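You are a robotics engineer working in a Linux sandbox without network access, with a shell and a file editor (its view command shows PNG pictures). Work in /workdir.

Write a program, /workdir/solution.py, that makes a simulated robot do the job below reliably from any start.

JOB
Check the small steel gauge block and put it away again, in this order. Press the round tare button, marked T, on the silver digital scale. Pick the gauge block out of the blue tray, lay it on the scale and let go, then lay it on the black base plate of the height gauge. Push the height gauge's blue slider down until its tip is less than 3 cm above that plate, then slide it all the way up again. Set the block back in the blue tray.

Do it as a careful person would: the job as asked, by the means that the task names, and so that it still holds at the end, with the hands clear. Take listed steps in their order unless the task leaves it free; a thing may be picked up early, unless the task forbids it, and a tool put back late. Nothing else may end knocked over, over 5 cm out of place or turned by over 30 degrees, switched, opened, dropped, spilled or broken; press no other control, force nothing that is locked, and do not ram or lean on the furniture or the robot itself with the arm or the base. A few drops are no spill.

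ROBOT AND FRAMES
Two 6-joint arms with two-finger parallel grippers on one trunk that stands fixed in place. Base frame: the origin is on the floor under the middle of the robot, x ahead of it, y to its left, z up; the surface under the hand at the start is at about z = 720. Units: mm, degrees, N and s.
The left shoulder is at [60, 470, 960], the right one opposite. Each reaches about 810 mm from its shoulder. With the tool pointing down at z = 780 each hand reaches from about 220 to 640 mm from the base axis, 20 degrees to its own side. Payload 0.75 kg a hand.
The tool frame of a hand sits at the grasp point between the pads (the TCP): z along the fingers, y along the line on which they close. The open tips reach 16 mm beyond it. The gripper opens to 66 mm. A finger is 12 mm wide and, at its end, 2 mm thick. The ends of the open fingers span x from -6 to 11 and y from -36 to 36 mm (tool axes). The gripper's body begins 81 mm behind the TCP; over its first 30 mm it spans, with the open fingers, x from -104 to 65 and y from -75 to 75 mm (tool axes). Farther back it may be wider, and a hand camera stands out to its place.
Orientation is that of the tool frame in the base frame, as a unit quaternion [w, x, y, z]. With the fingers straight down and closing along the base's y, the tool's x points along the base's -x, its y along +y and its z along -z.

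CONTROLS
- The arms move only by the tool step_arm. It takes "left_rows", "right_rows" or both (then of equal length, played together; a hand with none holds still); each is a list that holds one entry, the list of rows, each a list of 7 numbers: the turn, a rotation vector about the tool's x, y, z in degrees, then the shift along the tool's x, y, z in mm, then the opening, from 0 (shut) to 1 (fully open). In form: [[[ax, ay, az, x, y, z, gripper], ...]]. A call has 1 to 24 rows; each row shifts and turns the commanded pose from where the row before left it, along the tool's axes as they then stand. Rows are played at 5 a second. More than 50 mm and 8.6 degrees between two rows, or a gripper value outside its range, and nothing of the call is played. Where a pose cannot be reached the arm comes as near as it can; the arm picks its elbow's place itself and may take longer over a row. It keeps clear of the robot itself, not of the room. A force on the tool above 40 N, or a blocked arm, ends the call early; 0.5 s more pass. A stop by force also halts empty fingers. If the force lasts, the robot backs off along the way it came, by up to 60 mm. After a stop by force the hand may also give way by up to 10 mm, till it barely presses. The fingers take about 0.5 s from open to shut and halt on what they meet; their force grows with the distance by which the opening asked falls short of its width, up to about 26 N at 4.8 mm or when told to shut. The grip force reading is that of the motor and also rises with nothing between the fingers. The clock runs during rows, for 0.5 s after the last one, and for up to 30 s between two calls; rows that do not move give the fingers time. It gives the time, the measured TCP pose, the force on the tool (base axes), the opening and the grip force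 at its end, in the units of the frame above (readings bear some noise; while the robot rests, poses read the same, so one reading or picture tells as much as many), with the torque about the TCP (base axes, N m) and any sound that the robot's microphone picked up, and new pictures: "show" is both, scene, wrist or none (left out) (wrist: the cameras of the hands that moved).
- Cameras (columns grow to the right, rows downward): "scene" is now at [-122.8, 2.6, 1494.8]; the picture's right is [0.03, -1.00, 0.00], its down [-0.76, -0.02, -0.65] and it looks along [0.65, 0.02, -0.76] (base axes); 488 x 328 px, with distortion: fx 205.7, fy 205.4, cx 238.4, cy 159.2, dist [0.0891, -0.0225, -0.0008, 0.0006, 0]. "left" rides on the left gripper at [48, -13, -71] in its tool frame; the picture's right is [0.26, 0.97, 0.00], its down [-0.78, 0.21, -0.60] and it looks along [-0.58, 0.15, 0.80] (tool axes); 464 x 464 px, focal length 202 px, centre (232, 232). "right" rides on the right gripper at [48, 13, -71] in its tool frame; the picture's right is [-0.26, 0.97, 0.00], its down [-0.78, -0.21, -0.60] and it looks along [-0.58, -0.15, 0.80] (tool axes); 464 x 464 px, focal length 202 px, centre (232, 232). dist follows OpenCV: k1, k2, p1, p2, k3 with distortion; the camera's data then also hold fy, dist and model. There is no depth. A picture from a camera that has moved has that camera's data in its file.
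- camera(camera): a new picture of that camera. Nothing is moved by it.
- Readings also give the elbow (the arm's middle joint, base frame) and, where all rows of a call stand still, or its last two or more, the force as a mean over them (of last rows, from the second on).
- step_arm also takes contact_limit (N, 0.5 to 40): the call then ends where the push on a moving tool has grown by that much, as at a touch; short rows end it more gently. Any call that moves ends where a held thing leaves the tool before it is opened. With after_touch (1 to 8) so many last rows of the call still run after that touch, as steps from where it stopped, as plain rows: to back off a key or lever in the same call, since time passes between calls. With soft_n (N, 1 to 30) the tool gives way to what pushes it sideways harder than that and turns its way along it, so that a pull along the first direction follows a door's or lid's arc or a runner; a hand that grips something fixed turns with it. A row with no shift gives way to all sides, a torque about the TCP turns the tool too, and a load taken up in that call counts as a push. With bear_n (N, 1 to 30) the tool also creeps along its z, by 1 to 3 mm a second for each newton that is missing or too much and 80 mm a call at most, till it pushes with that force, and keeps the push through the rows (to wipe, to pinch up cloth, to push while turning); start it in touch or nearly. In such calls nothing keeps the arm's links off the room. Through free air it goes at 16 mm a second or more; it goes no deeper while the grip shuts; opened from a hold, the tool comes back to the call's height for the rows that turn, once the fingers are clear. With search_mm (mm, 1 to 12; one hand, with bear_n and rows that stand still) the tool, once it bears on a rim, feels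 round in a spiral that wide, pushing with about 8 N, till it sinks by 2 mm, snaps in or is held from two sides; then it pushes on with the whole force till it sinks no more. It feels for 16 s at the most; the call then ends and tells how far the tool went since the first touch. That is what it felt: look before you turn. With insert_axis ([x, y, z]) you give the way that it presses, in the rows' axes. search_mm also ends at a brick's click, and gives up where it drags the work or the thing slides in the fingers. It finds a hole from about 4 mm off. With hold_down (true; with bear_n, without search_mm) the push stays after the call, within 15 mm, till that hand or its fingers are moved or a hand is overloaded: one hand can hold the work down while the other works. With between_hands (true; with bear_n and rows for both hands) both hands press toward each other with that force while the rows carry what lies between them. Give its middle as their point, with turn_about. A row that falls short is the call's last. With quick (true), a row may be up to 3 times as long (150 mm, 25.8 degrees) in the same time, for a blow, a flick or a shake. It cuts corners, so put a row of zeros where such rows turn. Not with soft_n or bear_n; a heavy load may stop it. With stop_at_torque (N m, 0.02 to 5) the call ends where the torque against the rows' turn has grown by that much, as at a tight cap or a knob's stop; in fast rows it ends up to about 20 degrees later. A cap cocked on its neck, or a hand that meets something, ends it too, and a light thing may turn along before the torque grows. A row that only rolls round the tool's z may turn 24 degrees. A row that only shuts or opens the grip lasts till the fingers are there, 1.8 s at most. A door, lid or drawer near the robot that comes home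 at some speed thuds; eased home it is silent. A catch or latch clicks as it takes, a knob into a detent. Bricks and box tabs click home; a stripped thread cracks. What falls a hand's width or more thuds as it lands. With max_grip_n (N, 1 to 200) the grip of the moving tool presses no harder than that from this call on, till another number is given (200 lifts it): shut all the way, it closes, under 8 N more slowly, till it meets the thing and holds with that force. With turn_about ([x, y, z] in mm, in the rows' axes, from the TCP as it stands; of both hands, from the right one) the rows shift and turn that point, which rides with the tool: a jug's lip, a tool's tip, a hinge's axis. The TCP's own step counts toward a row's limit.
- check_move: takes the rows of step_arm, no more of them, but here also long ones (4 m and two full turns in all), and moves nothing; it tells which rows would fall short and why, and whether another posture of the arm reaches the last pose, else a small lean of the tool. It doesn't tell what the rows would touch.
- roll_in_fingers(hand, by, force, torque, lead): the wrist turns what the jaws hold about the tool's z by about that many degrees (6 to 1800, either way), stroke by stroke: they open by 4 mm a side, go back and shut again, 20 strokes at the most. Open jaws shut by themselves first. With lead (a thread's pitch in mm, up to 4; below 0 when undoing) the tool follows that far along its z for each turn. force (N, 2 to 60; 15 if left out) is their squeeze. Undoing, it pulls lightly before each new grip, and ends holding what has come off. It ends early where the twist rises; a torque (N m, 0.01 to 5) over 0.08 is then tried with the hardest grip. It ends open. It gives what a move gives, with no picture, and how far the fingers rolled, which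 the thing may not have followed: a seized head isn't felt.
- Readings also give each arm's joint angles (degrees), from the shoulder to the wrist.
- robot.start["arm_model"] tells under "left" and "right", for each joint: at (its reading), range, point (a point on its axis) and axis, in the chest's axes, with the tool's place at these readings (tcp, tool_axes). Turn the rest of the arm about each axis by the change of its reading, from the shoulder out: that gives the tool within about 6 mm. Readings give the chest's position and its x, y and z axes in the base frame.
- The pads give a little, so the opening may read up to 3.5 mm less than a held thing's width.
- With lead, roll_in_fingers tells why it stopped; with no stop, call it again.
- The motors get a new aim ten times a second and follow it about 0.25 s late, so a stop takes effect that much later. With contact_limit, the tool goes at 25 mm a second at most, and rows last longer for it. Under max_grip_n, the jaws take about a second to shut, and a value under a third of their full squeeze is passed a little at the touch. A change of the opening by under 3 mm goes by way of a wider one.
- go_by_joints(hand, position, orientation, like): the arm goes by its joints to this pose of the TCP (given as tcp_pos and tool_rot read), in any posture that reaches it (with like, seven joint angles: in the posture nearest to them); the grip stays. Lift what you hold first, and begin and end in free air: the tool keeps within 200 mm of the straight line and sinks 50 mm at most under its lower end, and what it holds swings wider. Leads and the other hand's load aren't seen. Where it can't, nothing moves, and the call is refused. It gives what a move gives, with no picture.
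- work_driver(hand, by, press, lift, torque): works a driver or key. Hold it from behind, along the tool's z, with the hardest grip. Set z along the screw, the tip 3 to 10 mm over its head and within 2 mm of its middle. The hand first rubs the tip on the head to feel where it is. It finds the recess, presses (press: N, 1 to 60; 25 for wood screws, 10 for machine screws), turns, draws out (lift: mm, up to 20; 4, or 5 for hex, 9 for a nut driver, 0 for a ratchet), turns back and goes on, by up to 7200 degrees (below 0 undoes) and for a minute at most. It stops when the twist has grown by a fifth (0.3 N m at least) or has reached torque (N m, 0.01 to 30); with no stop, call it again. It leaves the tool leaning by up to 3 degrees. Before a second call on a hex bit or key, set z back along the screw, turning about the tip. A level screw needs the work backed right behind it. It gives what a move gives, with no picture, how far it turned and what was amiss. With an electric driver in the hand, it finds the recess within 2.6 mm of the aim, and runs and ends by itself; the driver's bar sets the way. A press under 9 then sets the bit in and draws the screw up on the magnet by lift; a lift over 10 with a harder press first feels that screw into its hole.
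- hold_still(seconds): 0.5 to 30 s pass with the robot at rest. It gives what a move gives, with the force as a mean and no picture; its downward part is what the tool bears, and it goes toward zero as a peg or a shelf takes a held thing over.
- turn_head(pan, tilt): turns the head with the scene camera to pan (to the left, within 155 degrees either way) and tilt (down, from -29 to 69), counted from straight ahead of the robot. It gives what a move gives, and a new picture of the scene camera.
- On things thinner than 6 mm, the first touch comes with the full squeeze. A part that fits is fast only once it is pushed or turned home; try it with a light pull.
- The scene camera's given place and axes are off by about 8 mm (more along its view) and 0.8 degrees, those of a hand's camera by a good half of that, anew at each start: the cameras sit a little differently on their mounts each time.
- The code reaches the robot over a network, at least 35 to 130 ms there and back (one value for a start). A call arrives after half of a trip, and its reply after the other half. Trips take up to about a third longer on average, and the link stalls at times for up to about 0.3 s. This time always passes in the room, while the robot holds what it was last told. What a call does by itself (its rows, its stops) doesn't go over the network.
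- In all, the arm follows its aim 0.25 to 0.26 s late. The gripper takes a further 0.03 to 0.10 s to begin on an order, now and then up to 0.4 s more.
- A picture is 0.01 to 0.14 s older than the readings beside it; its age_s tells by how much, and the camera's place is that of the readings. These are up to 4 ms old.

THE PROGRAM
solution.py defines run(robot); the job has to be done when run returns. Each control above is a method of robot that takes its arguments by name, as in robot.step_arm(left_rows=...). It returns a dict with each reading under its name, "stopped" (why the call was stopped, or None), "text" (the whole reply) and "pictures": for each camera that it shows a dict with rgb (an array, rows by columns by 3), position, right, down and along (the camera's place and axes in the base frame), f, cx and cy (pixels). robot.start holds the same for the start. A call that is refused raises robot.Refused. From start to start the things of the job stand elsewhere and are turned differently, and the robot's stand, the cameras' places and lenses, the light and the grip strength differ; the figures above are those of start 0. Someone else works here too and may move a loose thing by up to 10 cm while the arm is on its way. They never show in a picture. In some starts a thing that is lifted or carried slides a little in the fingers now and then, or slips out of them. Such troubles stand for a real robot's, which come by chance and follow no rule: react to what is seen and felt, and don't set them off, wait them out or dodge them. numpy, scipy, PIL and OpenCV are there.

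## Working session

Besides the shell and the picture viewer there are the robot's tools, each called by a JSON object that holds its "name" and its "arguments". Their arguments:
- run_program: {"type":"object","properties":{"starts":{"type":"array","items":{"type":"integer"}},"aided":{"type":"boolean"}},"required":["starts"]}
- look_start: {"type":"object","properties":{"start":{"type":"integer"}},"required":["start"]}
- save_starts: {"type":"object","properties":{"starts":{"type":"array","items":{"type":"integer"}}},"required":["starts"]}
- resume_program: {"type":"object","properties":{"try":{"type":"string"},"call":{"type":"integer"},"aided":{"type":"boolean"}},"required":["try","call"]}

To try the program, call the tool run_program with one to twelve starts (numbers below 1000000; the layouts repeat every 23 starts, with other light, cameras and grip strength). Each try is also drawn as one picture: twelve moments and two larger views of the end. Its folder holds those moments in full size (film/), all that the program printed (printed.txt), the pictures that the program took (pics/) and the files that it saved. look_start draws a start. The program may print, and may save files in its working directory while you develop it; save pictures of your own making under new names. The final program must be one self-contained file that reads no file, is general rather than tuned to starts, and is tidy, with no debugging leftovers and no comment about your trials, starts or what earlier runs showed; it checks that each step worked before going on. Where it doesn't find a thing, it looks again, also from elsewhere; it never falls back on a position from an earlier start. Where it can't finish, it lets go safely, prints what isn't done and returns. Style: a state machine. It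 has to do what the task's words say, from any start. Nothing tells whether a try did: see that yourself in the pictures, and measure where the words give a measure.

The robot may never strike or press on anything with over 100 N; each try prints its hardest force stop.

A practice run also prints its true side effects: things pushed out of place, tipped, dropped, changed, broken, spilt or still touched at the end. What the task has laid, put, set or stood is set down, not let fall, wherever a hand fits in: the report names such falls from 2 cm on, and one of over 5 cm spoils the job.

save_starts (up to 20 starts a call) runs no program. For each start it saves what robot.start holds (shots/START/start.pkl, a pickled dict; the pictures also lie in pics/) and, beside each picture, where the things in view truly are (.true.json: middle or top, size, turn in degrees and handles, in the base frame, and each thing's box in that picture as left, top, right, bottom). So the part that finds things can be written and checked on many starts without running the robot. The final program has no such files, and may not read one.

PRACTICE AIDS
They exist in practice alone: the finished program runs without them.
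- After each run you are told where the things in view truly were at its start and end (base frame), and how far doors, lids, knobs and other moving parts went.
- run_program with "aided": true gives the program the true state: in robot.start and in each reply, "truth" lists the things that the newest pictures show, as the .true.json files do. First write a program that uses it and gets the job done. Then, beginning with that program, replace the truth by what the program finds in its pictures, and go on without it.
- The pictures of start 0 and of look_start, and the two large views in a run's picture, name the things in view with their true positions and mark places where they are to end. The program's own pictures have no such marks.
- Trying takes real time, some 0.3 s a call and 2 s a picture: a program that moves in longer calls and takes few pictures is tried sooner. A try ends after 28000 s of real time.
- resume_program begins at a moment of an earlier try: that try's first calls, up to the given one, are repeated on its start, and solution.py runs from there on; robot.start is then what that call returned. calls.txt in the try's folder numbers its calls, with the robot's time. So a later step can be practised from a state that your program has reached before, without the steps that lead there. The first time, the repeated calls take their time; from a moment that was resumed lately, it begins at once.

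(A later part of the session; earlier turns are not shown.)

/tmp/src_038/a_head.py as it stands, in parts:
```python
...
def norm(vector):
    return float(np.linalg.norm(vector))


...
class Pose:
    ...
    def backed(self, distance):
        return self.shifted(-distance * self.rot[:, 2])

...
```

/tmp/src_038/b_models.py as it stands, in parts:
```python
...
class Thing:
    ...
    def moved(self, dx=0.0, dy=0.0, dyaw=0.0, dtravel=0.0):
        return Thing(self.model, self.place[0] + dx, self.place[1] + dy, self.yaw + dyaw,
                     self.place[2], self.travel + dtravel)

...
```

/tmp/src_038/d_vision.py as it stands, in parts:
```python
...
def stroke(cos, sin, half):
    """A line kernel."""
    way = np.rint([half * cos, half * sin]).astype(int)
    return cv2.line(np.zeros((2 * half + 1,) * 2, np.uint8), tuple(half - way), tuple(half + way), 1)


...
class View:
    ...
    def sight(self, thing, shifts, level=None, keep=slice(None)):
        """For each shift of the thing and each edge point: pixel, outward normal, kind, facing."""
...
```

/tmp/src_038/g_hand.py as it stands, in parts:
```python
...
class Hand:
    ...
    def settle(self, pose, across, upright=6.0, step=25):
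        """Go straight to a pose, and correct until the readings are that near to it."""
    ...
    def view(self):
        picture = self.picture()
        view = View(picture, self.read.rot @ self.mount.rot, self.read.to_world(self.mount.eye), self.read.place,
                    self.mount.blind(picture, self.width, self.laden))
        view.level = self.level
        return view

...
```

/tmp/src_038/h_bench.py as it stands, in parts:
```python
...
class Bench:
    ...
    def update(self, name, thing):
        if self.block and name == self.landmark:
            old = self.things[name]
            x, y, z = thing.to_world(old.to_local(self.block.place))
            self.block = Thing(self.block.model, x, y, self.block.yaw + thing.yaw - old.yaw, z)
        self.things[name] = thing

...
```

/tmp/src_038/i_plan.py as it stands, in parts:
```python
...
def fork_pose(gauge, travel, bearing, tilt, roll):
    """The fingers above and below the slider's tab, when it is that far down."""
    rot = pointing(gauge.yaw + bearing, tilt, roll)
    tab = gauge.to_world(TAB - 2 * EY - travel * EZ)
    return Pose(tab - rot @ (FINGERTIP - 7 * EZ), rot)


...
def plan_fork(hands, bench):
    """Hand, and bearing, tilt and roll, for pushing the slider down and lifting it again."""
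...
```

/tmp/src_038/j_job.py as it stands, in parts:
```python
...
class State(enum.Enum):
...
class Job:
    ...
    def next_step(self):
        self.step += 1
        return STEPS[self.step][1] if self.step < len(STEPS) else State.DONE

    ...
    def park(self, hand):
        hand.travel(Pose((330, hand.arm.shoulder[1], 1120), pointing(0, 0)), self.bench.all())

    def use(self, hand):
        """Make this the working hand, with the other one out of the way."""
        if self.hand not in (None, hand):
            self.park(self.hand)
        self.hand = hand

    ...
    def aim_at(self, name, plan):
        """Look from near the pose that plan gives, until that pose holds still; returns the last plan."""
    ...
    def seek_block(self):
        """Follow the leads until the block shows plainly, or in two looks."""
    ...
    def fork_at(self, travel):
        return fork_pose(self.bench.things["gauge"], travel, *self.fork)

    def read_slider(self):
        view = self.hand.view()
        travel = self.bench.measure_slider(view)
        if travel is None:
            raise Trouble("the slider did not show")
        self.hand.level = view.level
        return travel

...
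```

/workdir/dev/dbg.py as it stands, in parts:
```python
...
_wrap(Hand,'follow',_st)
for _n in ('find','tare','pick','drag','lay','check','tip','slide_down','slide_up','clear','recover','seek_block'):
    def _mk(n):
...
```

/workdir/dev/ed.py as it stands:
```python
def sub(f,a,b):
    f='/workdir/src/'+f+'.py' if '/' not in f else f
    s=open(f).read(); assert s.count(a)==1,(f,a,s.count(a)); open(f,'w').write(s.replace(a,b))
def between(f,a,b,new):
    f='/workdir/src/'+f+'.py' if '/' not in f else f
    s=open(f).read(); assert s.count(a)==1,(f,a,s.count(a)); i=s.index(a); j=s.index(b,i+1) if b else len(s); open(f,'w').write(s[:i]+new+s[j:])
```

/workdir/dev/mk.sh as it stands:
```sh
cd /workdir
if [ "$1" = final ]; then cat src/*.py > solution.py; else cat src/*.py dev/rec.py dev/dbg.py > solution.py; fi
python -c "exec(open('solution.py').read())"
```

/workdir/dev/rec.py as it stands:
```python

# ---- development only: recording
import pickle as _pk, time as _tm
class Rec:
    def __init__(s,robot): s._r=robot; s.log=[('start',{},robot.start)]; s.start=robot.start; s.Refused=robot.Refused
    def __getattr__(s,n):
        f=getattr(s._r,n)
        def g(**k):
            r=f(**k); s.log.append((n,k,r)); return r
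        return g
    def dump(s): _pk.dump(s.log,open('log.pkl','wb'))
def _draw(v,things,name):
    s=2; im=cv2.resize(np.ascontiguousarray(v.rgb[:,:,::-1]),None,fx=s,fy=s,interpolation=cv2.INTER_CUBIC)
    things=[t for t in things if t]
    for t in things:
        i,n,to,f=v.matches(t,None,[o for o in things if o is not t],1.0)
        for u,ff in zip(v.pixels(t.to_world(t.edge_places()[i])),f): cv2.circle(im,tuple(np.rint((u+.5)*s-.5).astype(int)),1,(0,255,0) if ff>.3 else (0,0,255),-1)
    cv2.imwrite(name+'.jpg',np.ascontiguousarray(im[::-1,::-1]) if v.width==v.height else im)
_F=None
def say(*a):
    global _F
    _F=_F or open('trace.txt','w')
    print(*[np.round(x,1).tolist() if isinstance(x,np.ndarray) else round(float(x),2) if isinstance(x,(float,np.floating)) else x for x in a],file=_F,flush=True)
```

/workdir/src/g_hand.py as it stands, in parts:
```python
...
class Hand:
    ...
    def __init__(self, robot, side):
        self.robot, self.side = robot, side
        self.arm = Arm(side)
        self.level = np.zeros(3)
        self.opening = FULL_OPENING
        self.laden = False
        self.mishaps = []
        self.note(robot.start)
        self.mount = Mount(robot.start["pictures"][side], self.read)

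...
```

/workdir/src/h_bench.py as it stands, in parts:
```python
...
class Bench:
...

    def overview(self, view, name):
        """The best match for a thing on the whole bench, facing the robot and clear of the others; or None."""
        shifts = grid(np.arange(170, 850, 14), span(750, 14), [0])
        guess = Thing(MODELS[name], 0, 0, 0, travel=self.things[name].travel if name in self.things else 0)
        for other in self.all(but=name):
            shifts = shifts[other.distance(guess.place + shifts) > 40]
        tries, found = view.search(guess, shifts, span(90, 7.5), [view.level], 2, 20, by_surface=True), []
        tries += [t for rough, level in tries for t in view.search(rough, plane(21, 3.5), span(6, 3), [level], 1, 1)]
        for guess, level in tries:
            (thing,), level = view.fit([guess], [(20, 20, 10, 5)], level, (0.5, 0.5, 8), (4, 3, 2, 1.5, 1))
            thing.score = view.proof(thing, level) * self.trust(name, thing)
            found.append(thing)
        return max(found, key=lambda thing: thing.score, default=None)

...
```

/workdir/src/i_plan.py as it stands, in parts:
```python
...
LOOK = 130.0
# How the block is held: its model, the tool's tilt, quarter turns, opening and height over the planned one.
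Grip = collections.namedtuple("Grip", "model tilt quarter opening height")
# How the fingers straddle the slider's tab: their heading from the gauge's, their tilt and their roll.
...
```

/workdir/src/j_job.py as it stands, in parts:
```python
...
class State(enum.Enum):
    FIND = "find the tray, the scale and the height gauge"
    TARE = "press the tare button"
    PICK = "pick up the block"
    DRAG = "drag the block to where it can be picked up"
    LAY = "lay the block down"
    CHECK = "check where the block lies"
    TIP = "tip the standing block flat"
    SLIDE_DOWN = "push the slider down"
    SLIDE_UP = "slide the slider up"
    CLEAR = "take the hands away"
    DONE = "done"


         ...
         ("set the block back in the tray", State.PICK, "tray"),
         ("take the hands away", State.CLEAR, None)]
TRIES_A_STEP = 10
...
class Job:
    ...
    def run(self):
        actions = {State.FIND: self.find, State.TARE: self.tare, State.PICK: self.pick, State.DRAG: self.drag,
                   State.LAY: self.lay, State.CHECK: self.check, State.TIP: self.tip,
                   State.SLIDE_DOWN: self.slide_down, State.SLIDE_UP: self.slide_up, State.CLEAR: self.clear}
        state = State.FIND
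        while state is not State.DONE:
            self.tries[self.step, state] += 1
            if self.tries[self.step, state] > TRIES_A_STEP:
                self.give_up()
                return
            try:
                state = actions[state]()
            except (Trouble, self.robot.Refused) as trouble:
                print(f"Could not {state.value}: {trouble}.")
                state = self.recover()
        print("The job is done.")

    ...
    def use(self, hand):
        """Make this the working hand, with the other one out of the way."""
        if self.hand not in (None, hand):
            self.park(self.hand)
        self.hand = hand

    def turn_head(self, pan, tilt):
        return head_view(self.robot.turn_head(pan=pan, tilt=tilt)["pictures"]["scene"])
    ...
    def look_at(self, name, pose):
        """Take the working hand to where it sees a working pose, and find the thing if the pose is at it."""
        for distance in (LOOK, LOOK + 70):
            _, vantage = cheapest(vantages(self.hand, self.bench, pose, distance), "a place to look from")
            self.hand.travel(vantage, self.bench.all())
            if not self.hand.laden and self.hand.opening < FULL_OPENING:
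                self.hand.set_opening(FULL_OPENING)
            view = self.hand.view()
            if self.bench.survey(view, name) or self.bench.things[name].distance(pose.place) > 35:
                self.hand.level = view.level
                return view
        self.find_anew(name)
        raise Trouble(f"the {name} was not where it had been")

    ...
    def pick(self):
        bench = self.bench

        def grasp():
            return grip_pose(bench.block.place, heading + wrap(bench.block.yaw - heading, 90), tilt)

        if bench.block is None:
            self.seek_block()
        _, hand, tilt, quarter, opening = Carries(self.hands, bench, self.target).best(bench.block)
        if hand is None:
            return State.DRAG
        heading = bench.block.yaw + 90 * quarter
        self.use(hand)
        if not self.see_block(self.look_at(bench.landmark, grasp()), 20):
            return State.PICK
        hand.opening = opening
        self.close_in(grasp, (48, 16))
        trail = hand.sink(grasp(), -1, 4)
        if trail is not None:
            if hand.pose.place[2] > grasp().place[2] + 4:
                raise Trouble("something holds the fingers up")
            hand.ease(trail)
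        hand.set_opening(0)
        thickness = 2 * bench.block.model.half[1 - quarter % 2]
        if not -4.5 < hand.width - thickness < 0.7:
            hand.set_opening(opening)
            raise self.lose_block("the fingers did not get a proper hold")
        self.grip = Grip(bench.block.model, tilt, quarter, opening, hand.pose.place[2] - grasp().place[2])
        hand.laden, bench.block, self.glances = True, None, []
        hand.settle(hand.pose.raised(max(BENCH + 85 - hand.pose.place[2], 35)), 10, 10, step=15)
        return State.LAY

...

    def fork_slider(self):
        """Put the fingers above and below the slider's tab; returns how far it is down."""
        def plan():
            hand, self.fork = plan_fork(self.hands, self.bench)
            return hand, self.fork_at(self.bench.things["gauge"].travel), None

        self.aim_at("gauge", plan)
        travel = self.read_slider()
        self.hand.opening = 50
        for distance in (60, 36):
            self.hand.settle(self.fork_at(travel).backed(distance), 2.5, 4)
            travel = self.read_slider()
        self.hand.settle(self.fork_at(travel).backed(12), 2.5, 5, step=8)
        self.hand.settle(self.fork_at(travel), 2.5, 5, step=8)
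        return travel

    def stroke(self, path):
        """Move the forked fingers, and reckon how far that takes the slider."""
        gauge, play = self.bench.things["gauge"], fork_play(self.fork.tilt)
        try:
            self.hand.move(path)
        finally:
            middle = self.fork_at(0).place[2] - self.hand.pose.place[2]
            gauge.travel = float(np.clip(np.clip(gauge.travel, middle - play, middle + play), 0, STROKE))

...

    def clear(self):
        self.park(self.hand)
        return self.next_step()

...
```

```bash
cd /workdir; d=$(ls -d runs/038_*129); grep -v '^   #' $d/trace.txt | tail -48 | cut -c1-200; cat src/b_models.py | sed -n 85,173p
```

```text
  sink None miss [0.7, -0.3, 0.4]
== lay 2 call 37
  13sv OK scale 0.67 0.68 [351.0, -177.1, 720.0] -41.95 0.0 lv [1.0, -2.0, -2.7]  0.6s
  14tr OK scale 0.6 0.23 [348.9, -180.0, 720.0] -42.23 0.0 lv [1.2, -1.8, -2.5]  0.3s
  sink 7.5 miss [0.5, -1.8, -0.8]
== check 2 call 55
  15sv OK scale 0.71 0.96 [351.0, -175.8, 720.0] -42.02 0.0 lv [1.3, -1.9, -2.2]  0.7s
  16fb OK 0 0.64 0.51 [347.8, -145.2, 738.0] -154.9 0.0 lv [1.3, -1.9, -1.9] scale 6.9s
== pick 3 call 58
  carry 1.91 left 36 1 59.0
  17sv OK scale 0.7 0.89 [350.8, -175.9, 720.0] -42.12 0.0 lv [1.4, -2.0, -2.3]  0.8s
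  18fb OK 0 0.61 0.47 [348.3, -145.8, 738.0] -151.96 0.0 lv [1.4, -2.0, -1.3] scale 6.8s
  19fb OK 0 0.59 0.57 [345.2, -147.7, 738.0] -154.06 0.0 lv [1.4, -1.9, 0.3] scale 0.4s
  20fb OK 0 0.65 0.63 [345.1, -146.3, 738.0] -154.14 0.0 lv [1.6, -1.9, -1.4] scale 0.6s
  sink None miss [0.6, 2.6, -2.3]
== lay 3 call 72
  21sv OK gauge 0.57 0.41 [601.5, -25.4, 720.0] -42.23 2.98 lv [3.3, -0.9, 2.0]  0.7s
  22tr OK gauge 0.52 0.26 [598.6, -27.8, 720.0] -42.72 2.98 lv [3.3, -1.0, 1.1]  0.3s
  sink 6.8 miss [1.0, -1.5, 2.0]
== check 3 call 88
  23sv OK gauge 0.62 0.56 [602.9, -26.6, 720.0] -42.26 1.46 lv [3.1, -1.3, 2.5]  0.6s
  24fb OK 0 0.72 0.63 [570.5, 2.9, 760.0] -133.7 0.0 lv [3.2, -1.2, 0.5] gauge 0.2s
== slide_down 4 call 91
  plan_fork right Fork(bearing=40, tilt=70, roll=-90) 0.8s
  25sv OK gauge 0.52 0.55 [620.9, -69.6, 720.0] -50.13 1.53 lv [0.5, -1.4, 5.9]  0.5s
  plan_fork right Fork(bearing=40, tilt=70, roll=-90) 0.9s
  26sv OK gauge 0.55 0.55 [619.8, -69.2, 720.0] -50.27 0.94 lv [0.4, -1.1, 7.1]  0.6s
  27sl OK gauge 0.56 0.55 [620.4, -69.3, 720.0] -50.23 0.88 lv [0.5, -1.1, 6.9]  0.5s
  28sl OK gauge 0.53 0.42 [617.1, -63.9, 720.0] -50.44 0.22 lv [-0.2, 0.1, 7.4]  0.5s
  29sl OK gauge 0.51 0.38 [619.9, -62.1, 720.0] -50.56 0.07 lv [-0.2, -0.4, 7.0]  0.5s
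  30sl OK gauge 0.47 0.39 [620.8, -59.2, 720.0] -50.56 77.17 lv [0.3, -0.4, 1.7]  0.5s
== slide_up 5 call 113
  31sl OK gauge 0.48 0.41 [620.6, -65.6, 720.0] -51.26 0.4 lv [-0.9, 1.7, 0.8]  0.5s
== pick 6 call 131
  carry 14.17 right 36 2 34.0
  32sv OK gauge 0.58 0.39 [609.6, -50.7, 720.0] -47.5 -0.01 lv [0.6, -4.3, 10.2]  1.0s
  33fb OK 0 0.77 0.75 [579.7, -21.5, 760.0] -137.78 0.0 lv [0.6, -4.3, 7.8] gauge 0.2s
  34fb OK 0 0.76 0.58 [574.7, -16.4, 760.0] -137.35 0.0 lv [0.4, -4.1, 5.4] gauge 0.4s
  35fb OK 0 0.72 0.75 [574.5, -17.3, 760.0] -137.76 0.0 lv [0.5, -4.0, 5.1] gauge 0.3s
  sink None miss [-1.0, 0.9, -0.4]
== lay 6 call 149
  36sv OK tray 0.63 0.33 [390.3, 30.6, 720.0] -44.51 0.0 lv [-0.1, -2.8, -6.2]  0.6s
  37tr OK tray 0.6 0.21 [393.9, 26.4, 720.0] -45.75 0.0 lv [-0.1, -2.8, -5.6]  0.4s
  sink 5.35 miss [-0.7, 0.1, 3.1]
== check 6 call 177
  38sv OK tray 0.67 0.47 [386.2, 26.5, 720.0] -44.19 0.0 lv [-0.0, -2.6, -6.3]  0.7s
  39fb OK 0 0.73 0.58 [364.5, 65.6, 724.0] -60.57 0.0 lv [-0.2, -2.7, -9.1] tray 0.2s
== clear 7 call 180
    def moved(self, dx=0.0, dy=0.0, dyaw=0.0, dtravel=0.0):
        return Thing(self.model, self.place[0] + dx, self.place[1] + dy, self.yaw + dyaw,
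                     self.place[2], self.travel + dtravel)

    def to_world(self, local):
        return np.asarray(local) @ yawed(self.yaw).T + self.place

    def to_local(self, points):
        return (points - self.place) @ yawed(self.yaw)

    def edge_places(self):
        edges = self.model.edges
        return edges["at"] - np.outer(edges["slides"], self.travel * EZ)

    def boxes(self):
        for centre, half, slides in self.model.boxes:
            yield np.subtract(centre, slides * self.travel * EZ), np.array(half, float)

    def distance(self, points):
        """Distance of each point from the solid parts, below 0 inside."""
        local = self.to_local(points)
        nearest = np.full(local.shape[:-1], np.inf)
        for centre, half in self.boxes():
            gap = np.abs(local - centre) - half
            outside = np.linalg.norm(np.maximum(gap, 0), axis=-1)
            nearest = np.minimum(nearest, outside + np.minimum(gap.max(-1), 0))
        return nearest

    def hides(self, points, eye):
        """Which points have a solid part between them and the eye."""
        start = self.to_local(points)
        way = self.to_local(eye) - start
        way[np.abs(way) < 1e-6] = 1e-6
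        hidden = np.zeros(len(points), bool)
        for centre, half in self.boxes():
            half = np.maximum(half - 1.5, 0.3)
            low, high = (centre - half - start) / way, (centre + half - start) / way
            enter, leave = np.minimum(low, high).max(1), np.maximum(low, high).min(1)
            hidden |= (enter < leave) & (enter < 1) & (enter * np.linalg.norm(way, axis=1) > 4)
        return hidden


TRAY_FLOOR, TRAY_RIM, PAN_TOP, PLATE_TOP = 4.0, 35.0, 18.0, 40.0
BUTTON = np.array([-86.0, -55.3, 21.0])
TAB, TAB_HALF = np.array([62.0, -50.0, 192.0]), (13.0, 13.5, 6.0)
TIP, STROKE = np.array([8.0, 0.0, 130.0]), 90.0

TRAY = Model(
    [rim((0, 0, TRAY_RIM), 72.5, 57, 8.5, BLUE, 7), rim((0, 0, 1), 70.8, 55.2, 7.5, BLUE, 9, -1)],
    [((s * 71, 0, 17.5), (1.5, 57.5, 17.5), 0) for s in (1, -1)]
    + [((0, s * 56, 17.5), (72.5, 1.5, 17.5), 0) for s in (1, -1)] + [((0, 0, 2), (72, 57, 2), 0)],
    [(grid((-50, 0, 50), (-38, 38), [25]), "blue plastic")], 180)
SCALE = Model(
    [rim((0, 0, 17.5), 110, 84.8, 20.3, ANY, 11), mark((-86.2, 0, PAN_TOP), EX, EY, 12.1, 30.5, 0, ANY, 6.2),
     mark(BUTTON - 2 * EZ, EX, EY, 9, 9, 9, DARK, 3.5)],
    [((0, 0, 9), (110, 85, 9), 0)],
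    [(grid((-48, -10, 30, 70), (-55, 0, 55), [PAN_TOP]), "steel")])
GAUGE = Model(
    [cuboid((0, 0, 20), (90, 85, 20), ANY, 13.1), rim((67.7, 0, 52.7), 20, 29, 0, DARK, 8),
     rim((67.7, 0, PLATE_TOP), 20, 29, 0, DARK, 8, -1), cuboid((66.3, 0, 162), (5.2, 12, 108), ANY, 13)[-68:],
     cuboid((66.3, 0, 277), (10, 16, 1.8), DARK, 8), sliding(cuboid((62, 0, 193), (19, 32.8, 29), BLUE, 7)),
     sliding(mark((41.5, 0, 198.8), EZ, EY, 10.4, 27.7, 0, PALE, 5)), sliding(cuboid(TAB, TAB_HALF, ANY, 6))],
    [((0, 0, 20), (90, 85, 20), 0), ((67.7, 0, 46), (20, 29, 6), 0), ((66.3, 0, 160), (5.2, 12, 119), 0),
     ((62, 0, 193), (19, 32.8, 29), 1), ((22, 0, 168), (22, 5, 5), 1), ((8, 0, 148), (4, 4, 18), 1),
     (TAB, TAB_HALF, 1)],
    [(grid((-60, -25, 10), (-55, 0, 55), [PLATE_TOP]), "stone")], error=1.0)


def block_model(half, lean=0, twist=0):
    """The block with these half sizes, lying twisted by an angle on a slope that rises toward x by another."""
    rot, edges = turn(-lean * EY) @ yawed(twist), cuboid((0, 0, 0), half, ANY, 2.5)
    extent = np.abs(rot) @ half
    for name in ("at", "along", "out", "face1", "face2"):
        edges[name] = edges[name] @ rot.T
    edges["at"] += extent[2] * EZ
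    top = grid((-0.65, -0.35, 0.35, 0.65), (-0.45, 0, 0.45), [1]) * half @ rot.T + extent[2] * EZ
    model = Model([edges], [], [(top, "polish")], symmetry=360 if lean else 180)
    model.half, model.sides = extent, 2 * rot * half @ rot.T
    return model


BLOCK = block_model((17.5, 10, 4.5))
BLOCK_LIES = [BLOCK, block_model((17.5, 4.5, 10)), block_model((10, 4.5, 17.5))]
LEANING = {twist: block_model(BLOCK.half, 34, twist) for twist in (-36, -18, 0, 18, 36)}
MODELS = {"tray": TRAY, "scale": SCALE, "gauge": GAUGE}
# Where a block can lie on each thing: middle and half size of the whole top, and of the part meant for it.
TOPS = {"tray": ((0, 0, TRAY_FLOOR), (70, 55)), "scale": ((0, 0, PAN_TOP), (115, 90)),
        "gauge": ((0, 0, PLATE_TOP), (95, 90))}
BEDS = {"tray": TOPS["tray"], "scale": ((18, 0, PAN_TOP), (70, 73)), "gauge": ((-27, 0, PLATE_TOP), (60, 75))}
```

```bash
cd /workdir; python - <<'EOF'
import sys; sys.path.insert(0,'dev')
from ed import *
sub('j_job','''    SLIDE_UP = "slide the slider up"
''','''    SLIDE_UP = "slide the slider up"
    REVIEW = "check that the slider has stayed up"
''')
sub('j_job','''         ("take the hands away", State.CLEAR, None)]''','''         ("check that the slider has stayed up", State.REVIEW, None),
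         ("take the hands away", State.CLEAR, None)]''')
sub('j_job','''                   State.SLIDE_DOWN: self.slide_down, State.SLIDE_UP: self.slide_up, State.CLEAR: self.clear}''',
'''                   State.SLIDE_DOWN: self.slide_down, State.SLIDE_UP: self.slide_up, State.REVIEW: self.review,
                   State.CLEAR: self.clear}''')
sub('j_job','''            self.park(self.hand)
        self.hand = hand
''','''            self.park(self.hand)
            self.bench.recall(hand.sight)
        self.hand = hand
''')
sub('j_job','''                self.hand.level = view.level
                return view
''','''                self.hand.level, self.hand.sight[name] = view.level, self.bench.things[name]
                return view
''')
sub('j_job','''        if bench.block is None:
            self.seek_block()
''','''        if bench.block is None:
            self.seek_block()
        elif self.grip and self.tries[self.step, State.PICK] == 1:
            self.use(self.grip.hand)
''')
sub('j_job','''        self.grip = Grip(bench.block.model, tilt,''','''        self.grip = Grip(hand, bench.block.model, tilt,''')
sub('i_plan','''# How the block is held: its model, the tool's tilt, quarter turns, opening and height over the planned one.
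Grip = collections.namedtuple("Grip", "model tilt quarter opening height")''','''# How the block is held: hand, block's model, tool's tilt, quarter turns, opening and height over the planned one.
Grip = collections.namedtuple("Grip", "hand model tilt quarter opening height")''')
between('j_job','''    def fork_slider(self):''','''    def stroke(self''','''    def view_slider(self):
        """Look at the slider from before its tab; returns the fork that suits it, and how far it is down."""
        def plan():
            gauge = self.bench.things["gauge"]
            hand, fork = plan_fork(self.hands, self.bench)
            return hand, fork_pose(gauge, gauge.travel, *fork), fork

        return self.aim_at("gauge", plan), self.read_slider()

    def fork_slider(self):
        """Put the fingers above and below the slider's tab; returns how far it is down."""
        fork, travel = self.view_slider()
        self.hand.opening = 50
        for distance in (60, 36):
            self.hand.settle(fork_pose(self.bench.things["gauge"], travel, *fork).backed(distance), 2.5, 4)
            travel = self.read_slider()
        self.fork = fork
        for distance in (12, 0):
            self.hand.settle(self.fork_at(travel).backed(distance), 2.5, 5, step=8)
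        return travel

''')
sub('j_job','''    def clear(self):''','''    def review(self):
        _, travel = self.view_slider()
        return State.SLIDE_UP if travel > 3 else self.next_step()

    def clear(self):''')
sub('g_hand','''        self.mishaps = []
''','''        self.sight = {}
        self.mishaps = []
''')
sub('h_bench','''    def overview(self, view, name):''','''    def recall(self, sight):
        """Take the things to be where a hand saw them, for each arm errs in its own way; not if they were moved."""
        for name, old in sight.items():
            now = self.things[name]
            if norm(old.place - now.place) < 70:
                self.update(name, old.moved(dtravel=now.travel - old.travel))

    def overview(self, view, name):''')
sub('/workdir/dev/dbg.py',"'slide_up','clear'","'slide_up','review','clear'")
EOF
sh dev/mk.sh; awk 'length>120' src/*.py; grep -n "Grip(" dev/*.py | head
```

```text
dev/x_tip.py:28:        j.grip=Grip(m,42,1,j.grip.opening,m.half[2]-4.5)
```

{"name": "run_program", "arguments": {"starts": [129,106,108,131,152,154,143,151]}}

```text
start 129: the program ran to its end; ended at 312 s after 171 calls; force stops 0; side effects: none; picture: runs/039_start129/film.png
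truly, at the start (base frame, mm): digital scale tare button middle [245.0, -156.0, 739.0], slid to -0.0 (shut 0.0, open 2.0); gauge block middle [387.0, 34.0, 728.0], turned -135.0 degrees; digital scale pan top [358.0, -191.0, 738.0], turned -135.0 degrees; height gauge plate top [577.0, -14.0, 760.0], turned -135.0 degrees; gauge slider middle [636.0, -78.0, 908.0], slid to 1.5 (shut 0.0, open 90.0); parts tray top [387.0, 34.0, 724.0], turned -45.0 degrees; digital scale middle [345.0, -178.0, 729.0], turned -135.0 degrees; parts tray middle [387.0, 34.0, 737.0], turned -45.0 degrees; aluminium blank middle [398.0, -380.0, 732.0], turned -132.0 degrees; chip brush middle [575.0, -238.0, 728.0], turned -129.0 degrees; height gauge middle [596.0, -33.0, 858.0], turned -135.0 degrees
truly, at the end (base frame, mm): digital scale tare button middle [245.0, -156.0, 739.0], slid to -0.0 (shut 0.0, open 2.0); gauge block middle [383.0, 31.0, 728.0], turned -135.0 degrees; digital scale pan top [358.0, -191.0, 738.0], turned -135.0 degrees; height gauge plate top [577.0, -14.0, 760.0], turned -135.0 degrees; gauge slider middle [636.0, -78.0, 909.0], slid to 0.1 (shut 0.0, open 90.0); parts tray top [387.0, 34.0, 724.0], turned -45.0 degrees; milled part middle [317.0, -546.0, 732.0], turned -139.0 degrees; aluminium blank middle [398.0, -380.0, 732.0], turned -132.0 degrees
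truly, parts that move: digital scale tare button slides from 0 (shut) to 2 (open) mm: -0 at the start, -0 to 2 on the way, -0 at the end; gauge slider slides from 0 (shut) to 90 (open) mm: 1.5 at the start, -0 to 79 on the way, 0.1 at the end
The job is done.

start 106: the program ran to its end; ended at 295 s after 167 calls; force stops 0; side effects: none; picture: runs/039_start106/film.png
truly, at the start (base frame, mm): digital scale tare button middle [245.0, -156.0, 739.0], slid to -0.0 (shut 0.0, open 2.0); gauge block middle [387.0, 34.0, 728.0], turned -135.0 degrees; digital scale pan top [358.0, -191.0, 738.0], turned -135.0 degrees; height gauge plate top [577.0, -14.0, 760.0], turned -135.0 degrees; gauge slider middle [636.0, -78.0, 908.0], slid to 1.5 (shut 0.0, open 90.0); parts tray top [387.0, 34.0, 724.0], turned -45.0 degrees; digital scale middle [345.0, -178.0, 729.0], turned -135.0 degrees; parts tray middle [387.0, 34.0, 737.0], turned -45.0 degrees; aluminium blank middle [398.0, -380.0, 732.0], turned -132.0 degrees; chip brush middle [575.0, -238.0, 728.0], turned -129.0 degrees
truly, at the end (base frame, mm): gauge block middle [383.0, 32.0, 728.0], turned -135.0 degrees; digital scale pan top [358.0, -191.0, 738.0], turned -135.0 degrees; height gauge plate top [577.0, -14.0, 760.0], turned -135.0 degrees; gauge slider middle [636.0, -78.0, 909.0], slid to 0.1 (shut 0.0, open 90.0); parts tray top [387.0, 35.0, 724.0], turned -45.0 degrees; milled part middle [317.0, -546.0, 732.0], turned -139.0 degrees; aluminium blank middle [398.0, -380.0, 732.0], turned -132.0 degrees
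truly, parts that move: digital scale tare button slides from 0 (shut) to 2 (open) mm: -0 at the start, -0 to 2 on the way, -0 at the end; gauge slider slides from 0 (shut) to 90 (open) mm: 1.5 at the start, -0 to 77.1 on the way, 0.1 at the end
The job is done.

start 108: the program ran to its end; ended at 309 s after 174 calls; force stops 0; side effects: none; picture: runs/039_start108/film.png
truly, at the start (base frame, mm): digital scale tare button middle [250.0, -151.0, 739.0], slid to -0.0 (shut 0.0, open 2.0); gauge block middle [392.0, 39.0, 728.0], turned -135.0 degrees; digital scale pan top [363.0, -186.0, 738.0], turned -135.0 degrees; height gauge plate top [582.0, -9.0, 760.0], turned -135.0 degrees; gauge slider middle [641.0, -73.0, 908.0], slid to 1.5 (shut 0.0, open 90.0); parts tray top [392.0, 39.0, 724.0], turned -45.0 degrees; digital scale middle [350.0, -173.0, 729.0], turned -135.0 degrees; parts tray middle [392.0, 39.0, 737.0], turned -45.0 degrees; aluminium blank middle [403.0, -375.0, 732.0], turned -132.0 degrees; chip brush middle [580.0, -233.0, 728.0], turned -129.0 degrees
truly, at the end (base frame, mm): gauge block middle [425.0, 8.0, 728.0], turned -135.0 degrees; digital scale pan top [363.0, -186.0, 738.0], turned -135.0 degrees; height gauge plate top [582.0, -9.0, 760.0], turned -135.0 degrees; gauge slider middle [641.0, -73.0, 909.0], slid to 0.1 (shut 0.0, open 90.0); parts tray top [392.0, 40.0, 724.0], turned -45.0 degrees; milled part middle [322.0, -541.0, 732.0], turned -139.0 degrees; aluminium blank middle [403.0, -375.0, 732.0], turned -132.0 degrees; milled part middle [664.0, 713.0, 946.0], turned -135.0 degrees
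truly, parts that move: digital scale tare button slides from 0 (shut) to 2 (open) mm: -0 at the start, -0 to 2 on the way, -0 at the end; gauge slider slides from 0 (shut) to 90 (open) mm: 1.5 at the start, -0 to 77 on the way, 0.1 at the end
The job is done.

start 131: the program ran to its end; ended at 285 s after 170 calls; force stops 0; side effects: none; picture: runs/039_start131/film.png
truly, at the start (base frame, mm): digital scale tare button middle [250.0, -151.0, 739.0], slid to -0.0 (shut 0.0, open 2.0); gauge block middle [392.0, 39.0, 728.0], turned -135.0 degrees; digital scale pan top [363.0, -186.0, 738.0], turned -135.0 degrees; height gauge plate top [582.0, -9.0, 760.0], turned -135.0 degrees; gauge slider middle [641.0, -73.0, 908.0], slid to 1.5 (shut 0.0, open 90.0); parts tray top [392.0, 39.0, 724.0], turned -45.0 degrees; digital scale middle [350.0, -173.0, 729.0], turned -135.0 degrees; parts tray middle [392.0, 39.0, 737.0], turned -45.0 degrees; aluminium blank middle [403.0, -375.0, 732.0], turned -132.0 degrees; chip brush middle [580.0, -233.0, 728.0], turned -129.0 degrees
truly, at the end (base frame, mm): gauge block middle [424.0, 7.0, 728.0], turned -135.0 degrees; digital scale pan top [363.0, -186.0, 738.0], turned -135.0 degrees; height gauge plate top [582.0, -9.0, 760.0], turned -135.0 degrees; gauge slider middle [641.0, -73.0, 909.0], slid to 0.0 (shut 0.0, open 90.0); parts tray top [393.0, 39.0, 724.0], turned -45.0 degrees; milled part middle [322.0, -541.0, 732.0], turned -139.0 degrees; aluminium blank middle [403.0, -375.0, 732.0], turned -132.0 degrees; milled part middle [664.0, 713.0, 946.0], turned -135.0 degrees
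truly, parts that move: digital scale tare button slides from 0 (shut) to 2 (open) mm: -0 at the start, -0 to 2 on the way, -0 at the end; gauge slider slides from 0 (shut) to 90 (open) mm: 1.5 at the start, -0 to 73.9 on the way, 0 at the end
The job is done.

start 152: the program ran to its end; ended at 284 s after 164 calls; force stops 0; side effects: none; picture: runs/039_start152/film.png
truly, at the start (base frame, mm): digital scale tare button middle [245.0, -156.0, 739.0], slid to -0.0 (shut 0.0, open 2.0); gauge block middle [387.0, 34.0, 728.0], turned -135.0 degrees; digital scale pan top [358.0, -191.0, 738.0], turned -135.0 degrees; height gauge plate top [577.0, -14.0, 760.0], turned -135.0 degrees; gauge slider middle [636.0, -78.0, 908.0], slid to 1.5 (shut 0.0, open 90.0); parts tray top [387.0, 34.0, 724.0], turned -45.0 degrees; digital scale middle [345.0, -178.0, 729.0], turned -135.0 degrees; parts tray middle [387.0, 34.0, 737.0], turned -45.0 degrees; aluminium blank middle [398.0, -380.0, 732.0], turned -132.0 degrees; chip brush middle [575.0, -238.0, 728.0], turned -129.0 degrees; height gauge middle [596.0, -33.0, 858.0], turned -135.0 degrees
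truly, at the end (base frame, mm): gauge block middle [366.0, 73.0, 728.0], turned 24.0 degrees; digital scale pan top [358.0, -191.0, 738.0], turned -135.0 degrees; height gauge plate top [577.0, -14.0, 760.0], turned -135.0 degrees; gauge slider middle [636.0, -78.0, 909.0], slid to 0.1 (shut 0.0, open 90.0); parts tray top [386.0, 32.0, 724.0], turned -45.0 degrees; milled part middle [317.0, -546.0, 732.0], turned -139.0 degrees; aluminium blank middle [398.0, -380.0, 732.0], turned -132.0 degrees
truly, parts that move: digital scale tare button slides from 0 (shut) to 2 (open) mm: -0 at the start, -0 to 2 on the way, -0 at the end; gauge slider slides from 0 (shut) to 90 (open) mm: 1.5 at the start, -0 to 77.6 on the way, 0.1 at the end
The job is done.

start 154: the program ran to its end; ended at 327 s after 191 calls; force stops 0; side effects: none; picture: runs/039_start154/film.png
truly, at the start (base frame, mm): digital scale tare button middle [250.0, -151.0, 739.0], slid to -0.0 (shut 0.0, open 2.0); gauge block middle [392.0, 39.0, 728.0], turned -135.0 degrees; digital scale pan top [363.0, -186.0, 738.0], turned -135.0 degrees; height gauge plate top [582.0, -9.0, 760.0], turned -135.0 degrees; gauge slider middle [641.0, -73.0, 908.0], slid to 1.5 (shut 0.0, open 90.0); parts tray top [392.0, 39.0, 724.0], turned -45.0 degrees; parts tray middle [392.0, 39.0, 737.0], turned -45.0 degrees; digital scale middle [350.0, -173.0, 729.0], turned -135.0 degrees; aluminium blank middle [403.0, -375.0, 732.0], turned -132.0 degrees
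truly, at the end (base frame, mm): gauge block middle [390.0, 44.0, 728.0], turned -134.0 degrees; digital scale pan top [363.0, -186.0, 738.0], turned -135.0 degrees; height gauge plate top [582.0, -9.0, 760.0], turned -135.0 degrees; gauge slider middle [641.0, -73.0, 909.0], slid to 0.1 (shut 0.0, open 90.0); parts tray top [389.0, 46.0, 724.0], turned -44.0 degrees; milled part middle [322.0, -541.0, 732.0], turned -139.0 degrees; aluminium blank middle [403.0, -375.0, 732.0], turned -132.0 degrees; milled part middle [664.0, 713.0, 946.0], turned -135.0 degrees
truly, parts that move: digital scale tare button slides from 0 (shut) to 2 (open) mm: -0 at the start, -0 to 2 on the way, -0 at the end; gauge slider slides from 0 (shut) to 90 (open) mm: 1.5 at the start, -0 to 76.4 on the way, 0.1 at the end
Could not lay the block down: the block slipped out of the fingers.
The job is done.

start 143: the program ran to its end; ended at 269 s after 160 calls; force stops 0; side effects: none; picture: runs/039_start143/film.png
truly, at the start (base frame, mm): digital scale tare button middle [322.0, -371.0, 739.0], slid to -0.0 (shut 0.0, open 2.0); gauge block middle [464.0, -181.0, 728.0], turned -135.0 degrees; digital scale pan top [434.0, -406.0, 738.0], turned -135.0 degrees; height gauge plate top [653.0, -229.0, 760.0], turned -135.0 degrees; gauge slider middle [713.0, -293.0, 908.0], slid to 1.5 (shut 0.0, open 90.0); parts tray top [464.0, -181.0, 724.0], turned -45.0 degrees; milled part middle [735.0, 571.0, 946.0], turned -135.0 degrees; digital scale middle [422.0, -393.0, 729.0], turned -135.0 degrees
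truly, at the end (base frame, mm): digital scale tare button middle [322.0, -371.0, 739.0], slid to -0.0 (shut 0.0, open 2.0); gauge block middle [465.0, -181.0, 728.0], turned -136.0 degrees; digital scale pan top [434.0, -406.0, 738.0], turned -135.0 degrees; height gauge plate top [654.0, -229.0, 760.0], turned -135.0 degrees; gauge slider middle [713.0, -293.0, 909.0], slid to 0.1 (shut 0.0, open 90.0); parts tray top [464.0, -181.0, 724.0], turned -45.0 degrees; digital scale middle [422.0, -393.0, 729.0], turned -135.0 degrees; aluminium blank middle [475.0, -595.0, 732.0], turned -132.0 degrees
truly, parts that move: digital scale tare button slides from 0 (shut) to 2 (open) mm: -0 at the start, -0 to 2 on the way, -0 at the end; gauge slider slides from 0 (shut) to 90 (open) mm: 1.5 at the start, -0 to 77.3 on the way, 0.1 at the end
The job is done.

start 151: the program ran to its end; ended at 365 s after 210 calls; force stops 0; side effects: none; picture: runs/039_start151/film.png
truly, at the start (base frame, mm): digital scale tare button middle [384.0, 94.0, 739.0], slid to -0.0 (shut 0.0, open 2.0); gauge block middle [350.0, 329.0, 728.0], turned -90.0 degrees; digital scale pan top [488.0, 149.0, 738.0], turned -90.0 degrees; height gauge plate top [518.0, 429.0, 760.0], turned -90.0 degrees; gauge slider middle [605.0, 426.0, 908.0], slid to 1.5 (shut 0.0, open 90.0); parts tray top [350.0, 329.0, 724.0], turned 0.0 degrees; parts tray middle [350.0, 329.0, 737.0], turned 0.0 degrees
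truly, at the end (base frame, mm): gauge block middle [350.0, 324.0, 728.0], turned 93.0 degrees; digital scale pan top [488.0, 149.0, 738.0], turned -90.0 degrees; height gauge plate top [518.0, 429.0, 760.0], turned -90.0 degrees; gauge slider middle [605.0, 426.0, 909.0], slid to 0.1 (shut 0.0, open 90.0); parts tray top [350.0, 329.0, 724.0], turned 0.0 degrees; parts tray middle [350.0, 329.0, 737.0], turned 0.0 degrees; height gauge middle [545.0, 429.0, 858.0], turned -90.0 degrees
truly, parts that move: digital scale tare button slides from 0 (shut) to 2 (open) mm: -0 at the start, -0 to 2 on the way, -0 at the end; gauge slider slides from 0 (shut) to 90 (open) mm: 1.5 at the start, -0 to 76.4 on the way, 0.1 at the end
Could not slide the slider up: the slider is still 7 mm down.
Could not pick up the block: the block was not where it had been.
The job is done.
```

```bash
cd /workdir; python dev/sum.py 039; for s in 129 152 151 154; do echo "--- $s"; grep -v '^   #' runs/039_start$s/trace.txt | awk '/== slide_up/{f=1} f' | cut -c1-150; done
```

```text
039_start106 295s |find 03ov.44 |tare s-0 |pick |seek s-1n |lay s-1 |check |pick s-2n |lay s+2 |check |DN 30sl.39 |UP |pick s-2n |lay s+1 |check |review |clear
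039_start108 308s |find 03ov.42 |tare s+1 |pick |seek s-0n |lay s+0 |check |pick s+0n |lay s+2 |check |DN 29sl.44 |UP |pick s+0n |lay s+1 |check |review |clear
039_start129 312s |find |tare s-0 |pick |seek s-0n |lay s-0 |check |pick s-0n |lay s+2 |check |DN |UP |pick s+0n |lay s+1 |check |review |clear
039_start131 285s |find |tare s-0 |pick |seek s-1n |lay s+0 |check |pick s-2n |lay s+4 |check |DN |UP |pick s+1n |lay s+0 |check |review |clear
039_start143 269s |find |tare s-3 |pick |seek s-0n |lay s+1 |check |pick s+0n |lay s+0 |check |DN |UP |pick s-0n |lay s+4 |check |review |clear
039_start151 364s |find 03ov.44 |tare s-2 |pick |seek s+1n |lay s+1 |check |pick s-0n |lay s-0 |check |DN |UP !!the slider is still 7 mm down!! |UP |pick 39fbX !!the block was not where it had been!! |pick |seek s+1n |lay s+3 |check |review |clear
039_start152 284s |find |tare s-1 |pick |seek s-3n |lay s+0 |check |pick s-1n |lay s+1 |check |DN |UP |pick s-0n |lay s+2 |check |review |clear
039_start154 327s |find |tare s-1 |pick |seek s+0n |lay s+1 |check |pick s-0n |lay s+3 |check |DN 29sl.43 |UP |pick s-3n |lay !!the block slipped out of the fingers!! |pick |seek s-2n |lay s-1 |check |review |clear
--- 129
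== slide_up 5 call 111
  31sl OK gauge 0.48 0.42 [620.7, -65.3, 720.0] -51.58 0.75 lv [-0.7, 1.6, 0.3]  0.7s
== pick 6 call 129
  carry 3.08 left 36 1 59.0
  32sv OK gauge 0.61 0.56 [603.4, -26.9, 720.0] -42.25 -0.29 lv [3.1, -1.3, 2.9]  0.8s
  33fb OK 0 0.71 0.63 [570.3, 3.1, 760.0] -133.84 0.0 lv [3.2, -1.1, 1.0] gauge 0.2s
  34fb OK 0 0.67 0.63 [566.8, 0.4, 760.0] -133.65 0.0 lv [3.3, -1.0, -1.8] gauge 0.5s
  35fb OK 0 0.62 0.63 [566.9, 0.8, 760.0] -133.65 0.0 lv [3.4, -0.9, -1.7] gauge 0.4s
  sink None miss [-0.2, 1.4, 0.1]
== lay 6 call 148
  36sv OK tray 0.67 0.5 [391.0, 30.8, 720.0] -41.96 0.0 lv [1.8, -0.6, -3.4]  0.8s
  37tr OK tray 0.59 0.29 [388.3, 31.7, 720.0] -41.96 0.0 lv [1.6, -0.6, -3.3]  0.5s
  sink 7.2 miss [1.4, -2.9, 0.8]
== check 6 call 163
  38sv OK tray 0.68 0.67 [392.0, 30.8, 720.0] -42.11 0.0 lv [1.7, -0.7, -3.0]  0.8s
  39fb OK 0 0.69 0.75 [388.1, 28.1, 724.0] 137.3 0.0 lv [1.7, -0.8, -3.8] tray 0.2s
== review 7 call 166
  plan_fork right Fork(bearing=40, tilt=70, roll=-90) 1.0s
  40sv OK gauge 0.53 0.54 [622.4, -70.7, 720.0] -50.19 0.39 lv [0.2, -1.1, 3.9]  0.7s
  41sl OK gauge 0.53 0.54 [621.6, -70.8, 720.0] -50.25 -0.25 lv [0.2, -0.8, 5.1]  0.7s
== clear 8 call 170
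--- 152
== slide_up 5 call 108
  30sl OK gauge 0.5 0.44 [620.2, -65.7, 720.0] -49.54 0.02 lv [-0.7, 1.1, 1.0]  0.8s
== pick 6 call 126
  carry 5.22 right 36 2 44.0
  31sv OK gauge 0.57 0.59 [612.6, -58.9, 720.0] -48.76 -0.08 lv [0.9, -3.3, 10.6]  0.8s
  32fb OK 0 0.75 0.58 [573.5, -51.1, 760.0] -161.4 0.0 lv [0.9, -3.2, 8.0] gauge 0.2s
  33fb OK 0 0.74 0.58 [568.0, -43.4, 760.0] -160.78 0.0 lv [0.8, -3.1, 7.4] gauge 0.5s
  34fb OK 0 0.71 0.75 [568.8, -44.7, 760.0] -161.38 0.0 lv [1.0, -3.0, 7.3] gauge 0.4s
  sink None miss [0.7, 1.7, -0.0]
== lay 6 call 140
  35sv OK tray 0.61 0.39 [393.4, 29.3, 720.0] -45.09 0.0 lv [-0.5, -3.9, -5.4]  0.6s
  36tr OK tray 0.59 0.2 [395.4, 26.8, 720.0] -45.01 0.0 lv [-0.5, -3.9, -5.3]  0.3s
  sink 5.5 miss [2.1, 1.3, 1.5]
== check 6 call 156
  37sv OK tray 0.66 0.48 [388.5, 29.6, 720.0] -45.01 0.0 lv [-0.5, -2.8, -5.2]  0.6s
  38fb OK 0 0.73 0.75 [371.0, 67.1, 724.0] -65.93 0.0 lv [-0.8, -3.0, -9.1] tray 0.2s
== review 7 call 159
  plan_fork right Fork(bearing=40, tilt=70, roll=-90) 1.0s
  39sv OK gauge 0.53 0.57 [620.2, -68.8, 720.0] -49.76 -0.38 lv [0.2, -1.6, 7.2]  0.5s
  40sl OK gauge 0.53 0.57 [619.7, -68.8, 720.0] -49.82 -0.57 lv [0.1, -1.4, 7.8]  0.7s
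== clear 8 call 163
--- 151
== slide_up 5 call 115
  30sl OK gauge 0.57 0.48 [546.0, 430.3, 720.0] 1.42 6.8 lv [-3.1, -0.1, -6.2]  0.8s
!! the slider is still 7 mm down
== recover 5 call 134
== slide_up 5 call 134
  plan_fork left Fork(bearing=60, tilt=70, roll=90) 1.5s
  31sv OK gauge 0.56 0.57 [544.6, 434.0, 720.0] 1.44 5.89 lv [-3.5, -0.6, -1.2]  0.6s
  32sl OK gauge 0.55 0.57 [544.4, 434.2, 720.0] 1.42 5.71 lv [-3.5, -0.7, -0.6]  0.7s
  33sl OK gauge 0.57 0.56 [546.7, 433.9, 720.0] 0.87 6.58 lv [-3.2, -1.1, -3.8]  0.8s
  34sl OK gauge 0.59 0.55 [547.2, 433.6, 720.0] 0.87 6.88 lv [-3.0, -1.1, -4.8]  0.5s
  35sl OK gauge 0.6 0.52 [547.1, 433.0, 720.0] 1.02 0.2 lv [-3.0, -0.8, -5.0]  0.7s
== pick 6 call 160
  carry 3.24 left 20 0 44.0
  36sv OK gauge 0.58 0.63 [546.3, 427.4, 720.0] -1.84 -0.06 lv [-2.2, -2.0, 8.4]  1.1s
  37fb OK 0 0.71 0.75 [482.0, 430.0, 760.0] -2.21 0.0 lv [-2.2, -1.9, 5.4] gauge 0.3s
  38fb OK 0 0.69 0.75 [482.4, 430.2, 760.0] -3.52 0.0 lv [-2.1, -1.9, 3.0] gauge 0.5s
  39fb FAIL lv [-2.1, -1.9, 3.0] gauge 6.5s
!! the block was not where it had been
== recover 6 call 168
== pick 6 call 170
== seek_block 6 call 170
  40sv OK gauge 0.57 0.55 [546.0, 427.5, 720.0] -1.97 -0.56 lv [-1.7, -2.5, 5.5]  0.9s
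  41sb OK 0 0.63 0.75 [531.2, 378.7, 760.0] -4.01 0.0 lv [-1.7, -2.5, 5.5] gauge 6.5s
  carry 6.58 left 42 1 59.0
  42sv OK gauge 0.57 0.53 [548.5, 434.9, 720.0] 0.21 -0.76 lv [-3.1, -2.4, -0.8]  0.9s
  43fb OK 0 0.71 0.63 [535.7, 381.2, 760.0] -0.86 0.0 lv [-3.3, -2.4, -3.8] gauge 0.2s
  44fb OK 0 0.65 0.63 [535.9, 380.9, 760.0] -2.76 0.0 lv [-3.5, -2.5, -5.1] gauge 0.4s
  45fb OK 0 0.66 0.63 [536.4, 382.0, 760.0] -2.13 0.0 lv [-3.7, -2.5, -5.5] gauge 0.5s
  sink None miss [-1.0, -0.6, 0.8]
== lay 6 call 186
  46sv OK tray 0.67 0.46 [344.2, 322.1, 720.0] -3.13 0.0 lv [1.6, -0.3, -0.5]  1.0s
  47tr OK tray 0.53 0.4 [352.2, 319.4, 720.0] -3.67 0.0 lv [1.4, -0.1, -3.3]  0.6s
  sink 4.48 miss [1.6, -0.2, 2.8]
== check 6 call 203
  48sv OK tray 0.69 0.68 [345.4, 322.0, 720.0] -2.84 0.0 lv [1.9, 0.3, -0.9]  1.0s
  49fb OK 0 0.68 0.63 [345.2, 319.0, 724.0] 180.53 0.0 lv [2.0, 0.3, -2.2] tray 0.2s
== review 7 call 206
  plan_fork left Fork(bearing=60, tilt=70, roll=90) 1.1s
  50sv OK gauge 0.54 0.57 [546.0, 435.7, 720.0] 1.35 -0.44 lv [-3.2, -0.9, -2.1]  0.9s
  51sl OK gauge 0.54 0.57 [545.6, 435.8, 720.0] 1.26 -0.57 lv [-3.3, -0.9, -2.0]  1.1s
== clear 8 call 209
--- 154
== slide_up 5 call 110
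  30sl OK gauge 0.47 0.37 [598.3, -2.9, 720.0] -42.21 -0.63 lv [2.8, 4.7, -8.1]  0.8s
== pick 6 call 127
  carry 2.86 left 30 2 44.0
  31sv OK gauge 0.64 0.59 [604.8, -23.4, 720.0] -44.03 -0.19 lv [-2.0, -2.4, 9.4]  0.7s
  32fb OK 0 0.72 0.75 [562.7, 16.8, 760.0] -220.71 0.0 lv [-1.9, -2.3, 7.6] gauge 0.2s
  33fb OK 0 0.75 0.75 [562.0, 15.6, 760.0] -220.55 0.0 lv [-1.9, -2.1, 6.0] gauge 0.5s
  34fb OK 0 0.74 0.75 [562.2, 14.4, 760.0] -220.75 0.0 lv [-2.2, -2.3, 5.9] gauge 0.4s
  sink None miss [-1.4, 0.6, -2.6]
== lay 6 call 144
!! the block slipped out of the fingers
== recover 6 call 145
== pick 6 call 145
== seek_block 6 call 145
  35sv OK tray 0.66 0.33 [391.8, 47.1, 720.0] -43.47 0.0 lv [-3.6, -2.7, 0.1]  0.8s
  36sb OK 0 0.69 0.75 [523.8, 98.9, 720.0] 150.01 0.0 lv [-3.6, -2.7, 0.1] None 6.8s
  carry 0.18 left 14 2 44.0
  37sv OK gauge 0.62 0.34 [606.4, -21.2, 720.0] -43.37 -0.14 lv [-2.1, -1.7, 7.7]  0.7s
  38fb OK 0 0.72 0.75 [521.8, 98.2, 720.0] 150.81 0.0 lv [-2.0, -1.6, 6.8] None 0.2s
  39fb OK 0 0.78 0.75 [521.7, 95.7, 720.0] 150.5 0.0 lv [-2.0, -1.5, 4.4] None 0.4s
  40fb OK 0 0.76 0.75 [521.9, 95.4, 720.0] 150.41 0.0 lv [-2.1, -1.4, 3.6] None 0.3s
  sink None miss [-1.6, 0.3, -1.8]
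== lay 6 call 165
  41sv OK tray 0.58 0.45 [396.4, 46.1, 720.0] -43.22 0.0 lv [-3.6, -3.0, 1.7]  0.8s
  42tr OK tray 0.61 0.19 [392.1, 46.5, 720.0] -43.33 0.0 lv [-3.3, -2.8, 1.3]  0.5s
  sink 5.5 miss [0.5, -0.8, -1.4]
== check 6 call 183
  43sv OK tray 0.7 0.65 [392.3, 55.3, 720.0] -43.28 0.0 lv [-3.4, -2.1, 0.9]  1.0s
  44fb OK 0 0.77 0.75 [394.3, 52.6, 724.0] 137.73 0.0 lv [-3.4, -2.0, 0.8] tray 0.2s
== review 7 call 186
  plan_fork right Fork(bearing=40, tilt=70, roll=-90) 0.8s
  45sv OK gauge 0.5 0.55 [607.1, -14.3, 720.0] -42.49 -0.65 lv [4.0, 4.1, -7.8]  0.6s
  46sl OK gauge 0.5 0.54 [607.2, -14.1, 720.0] -42.48 -0.58 lv [4.1, 4.1, -8.1]  0.6s
== clear 8 call 190
```

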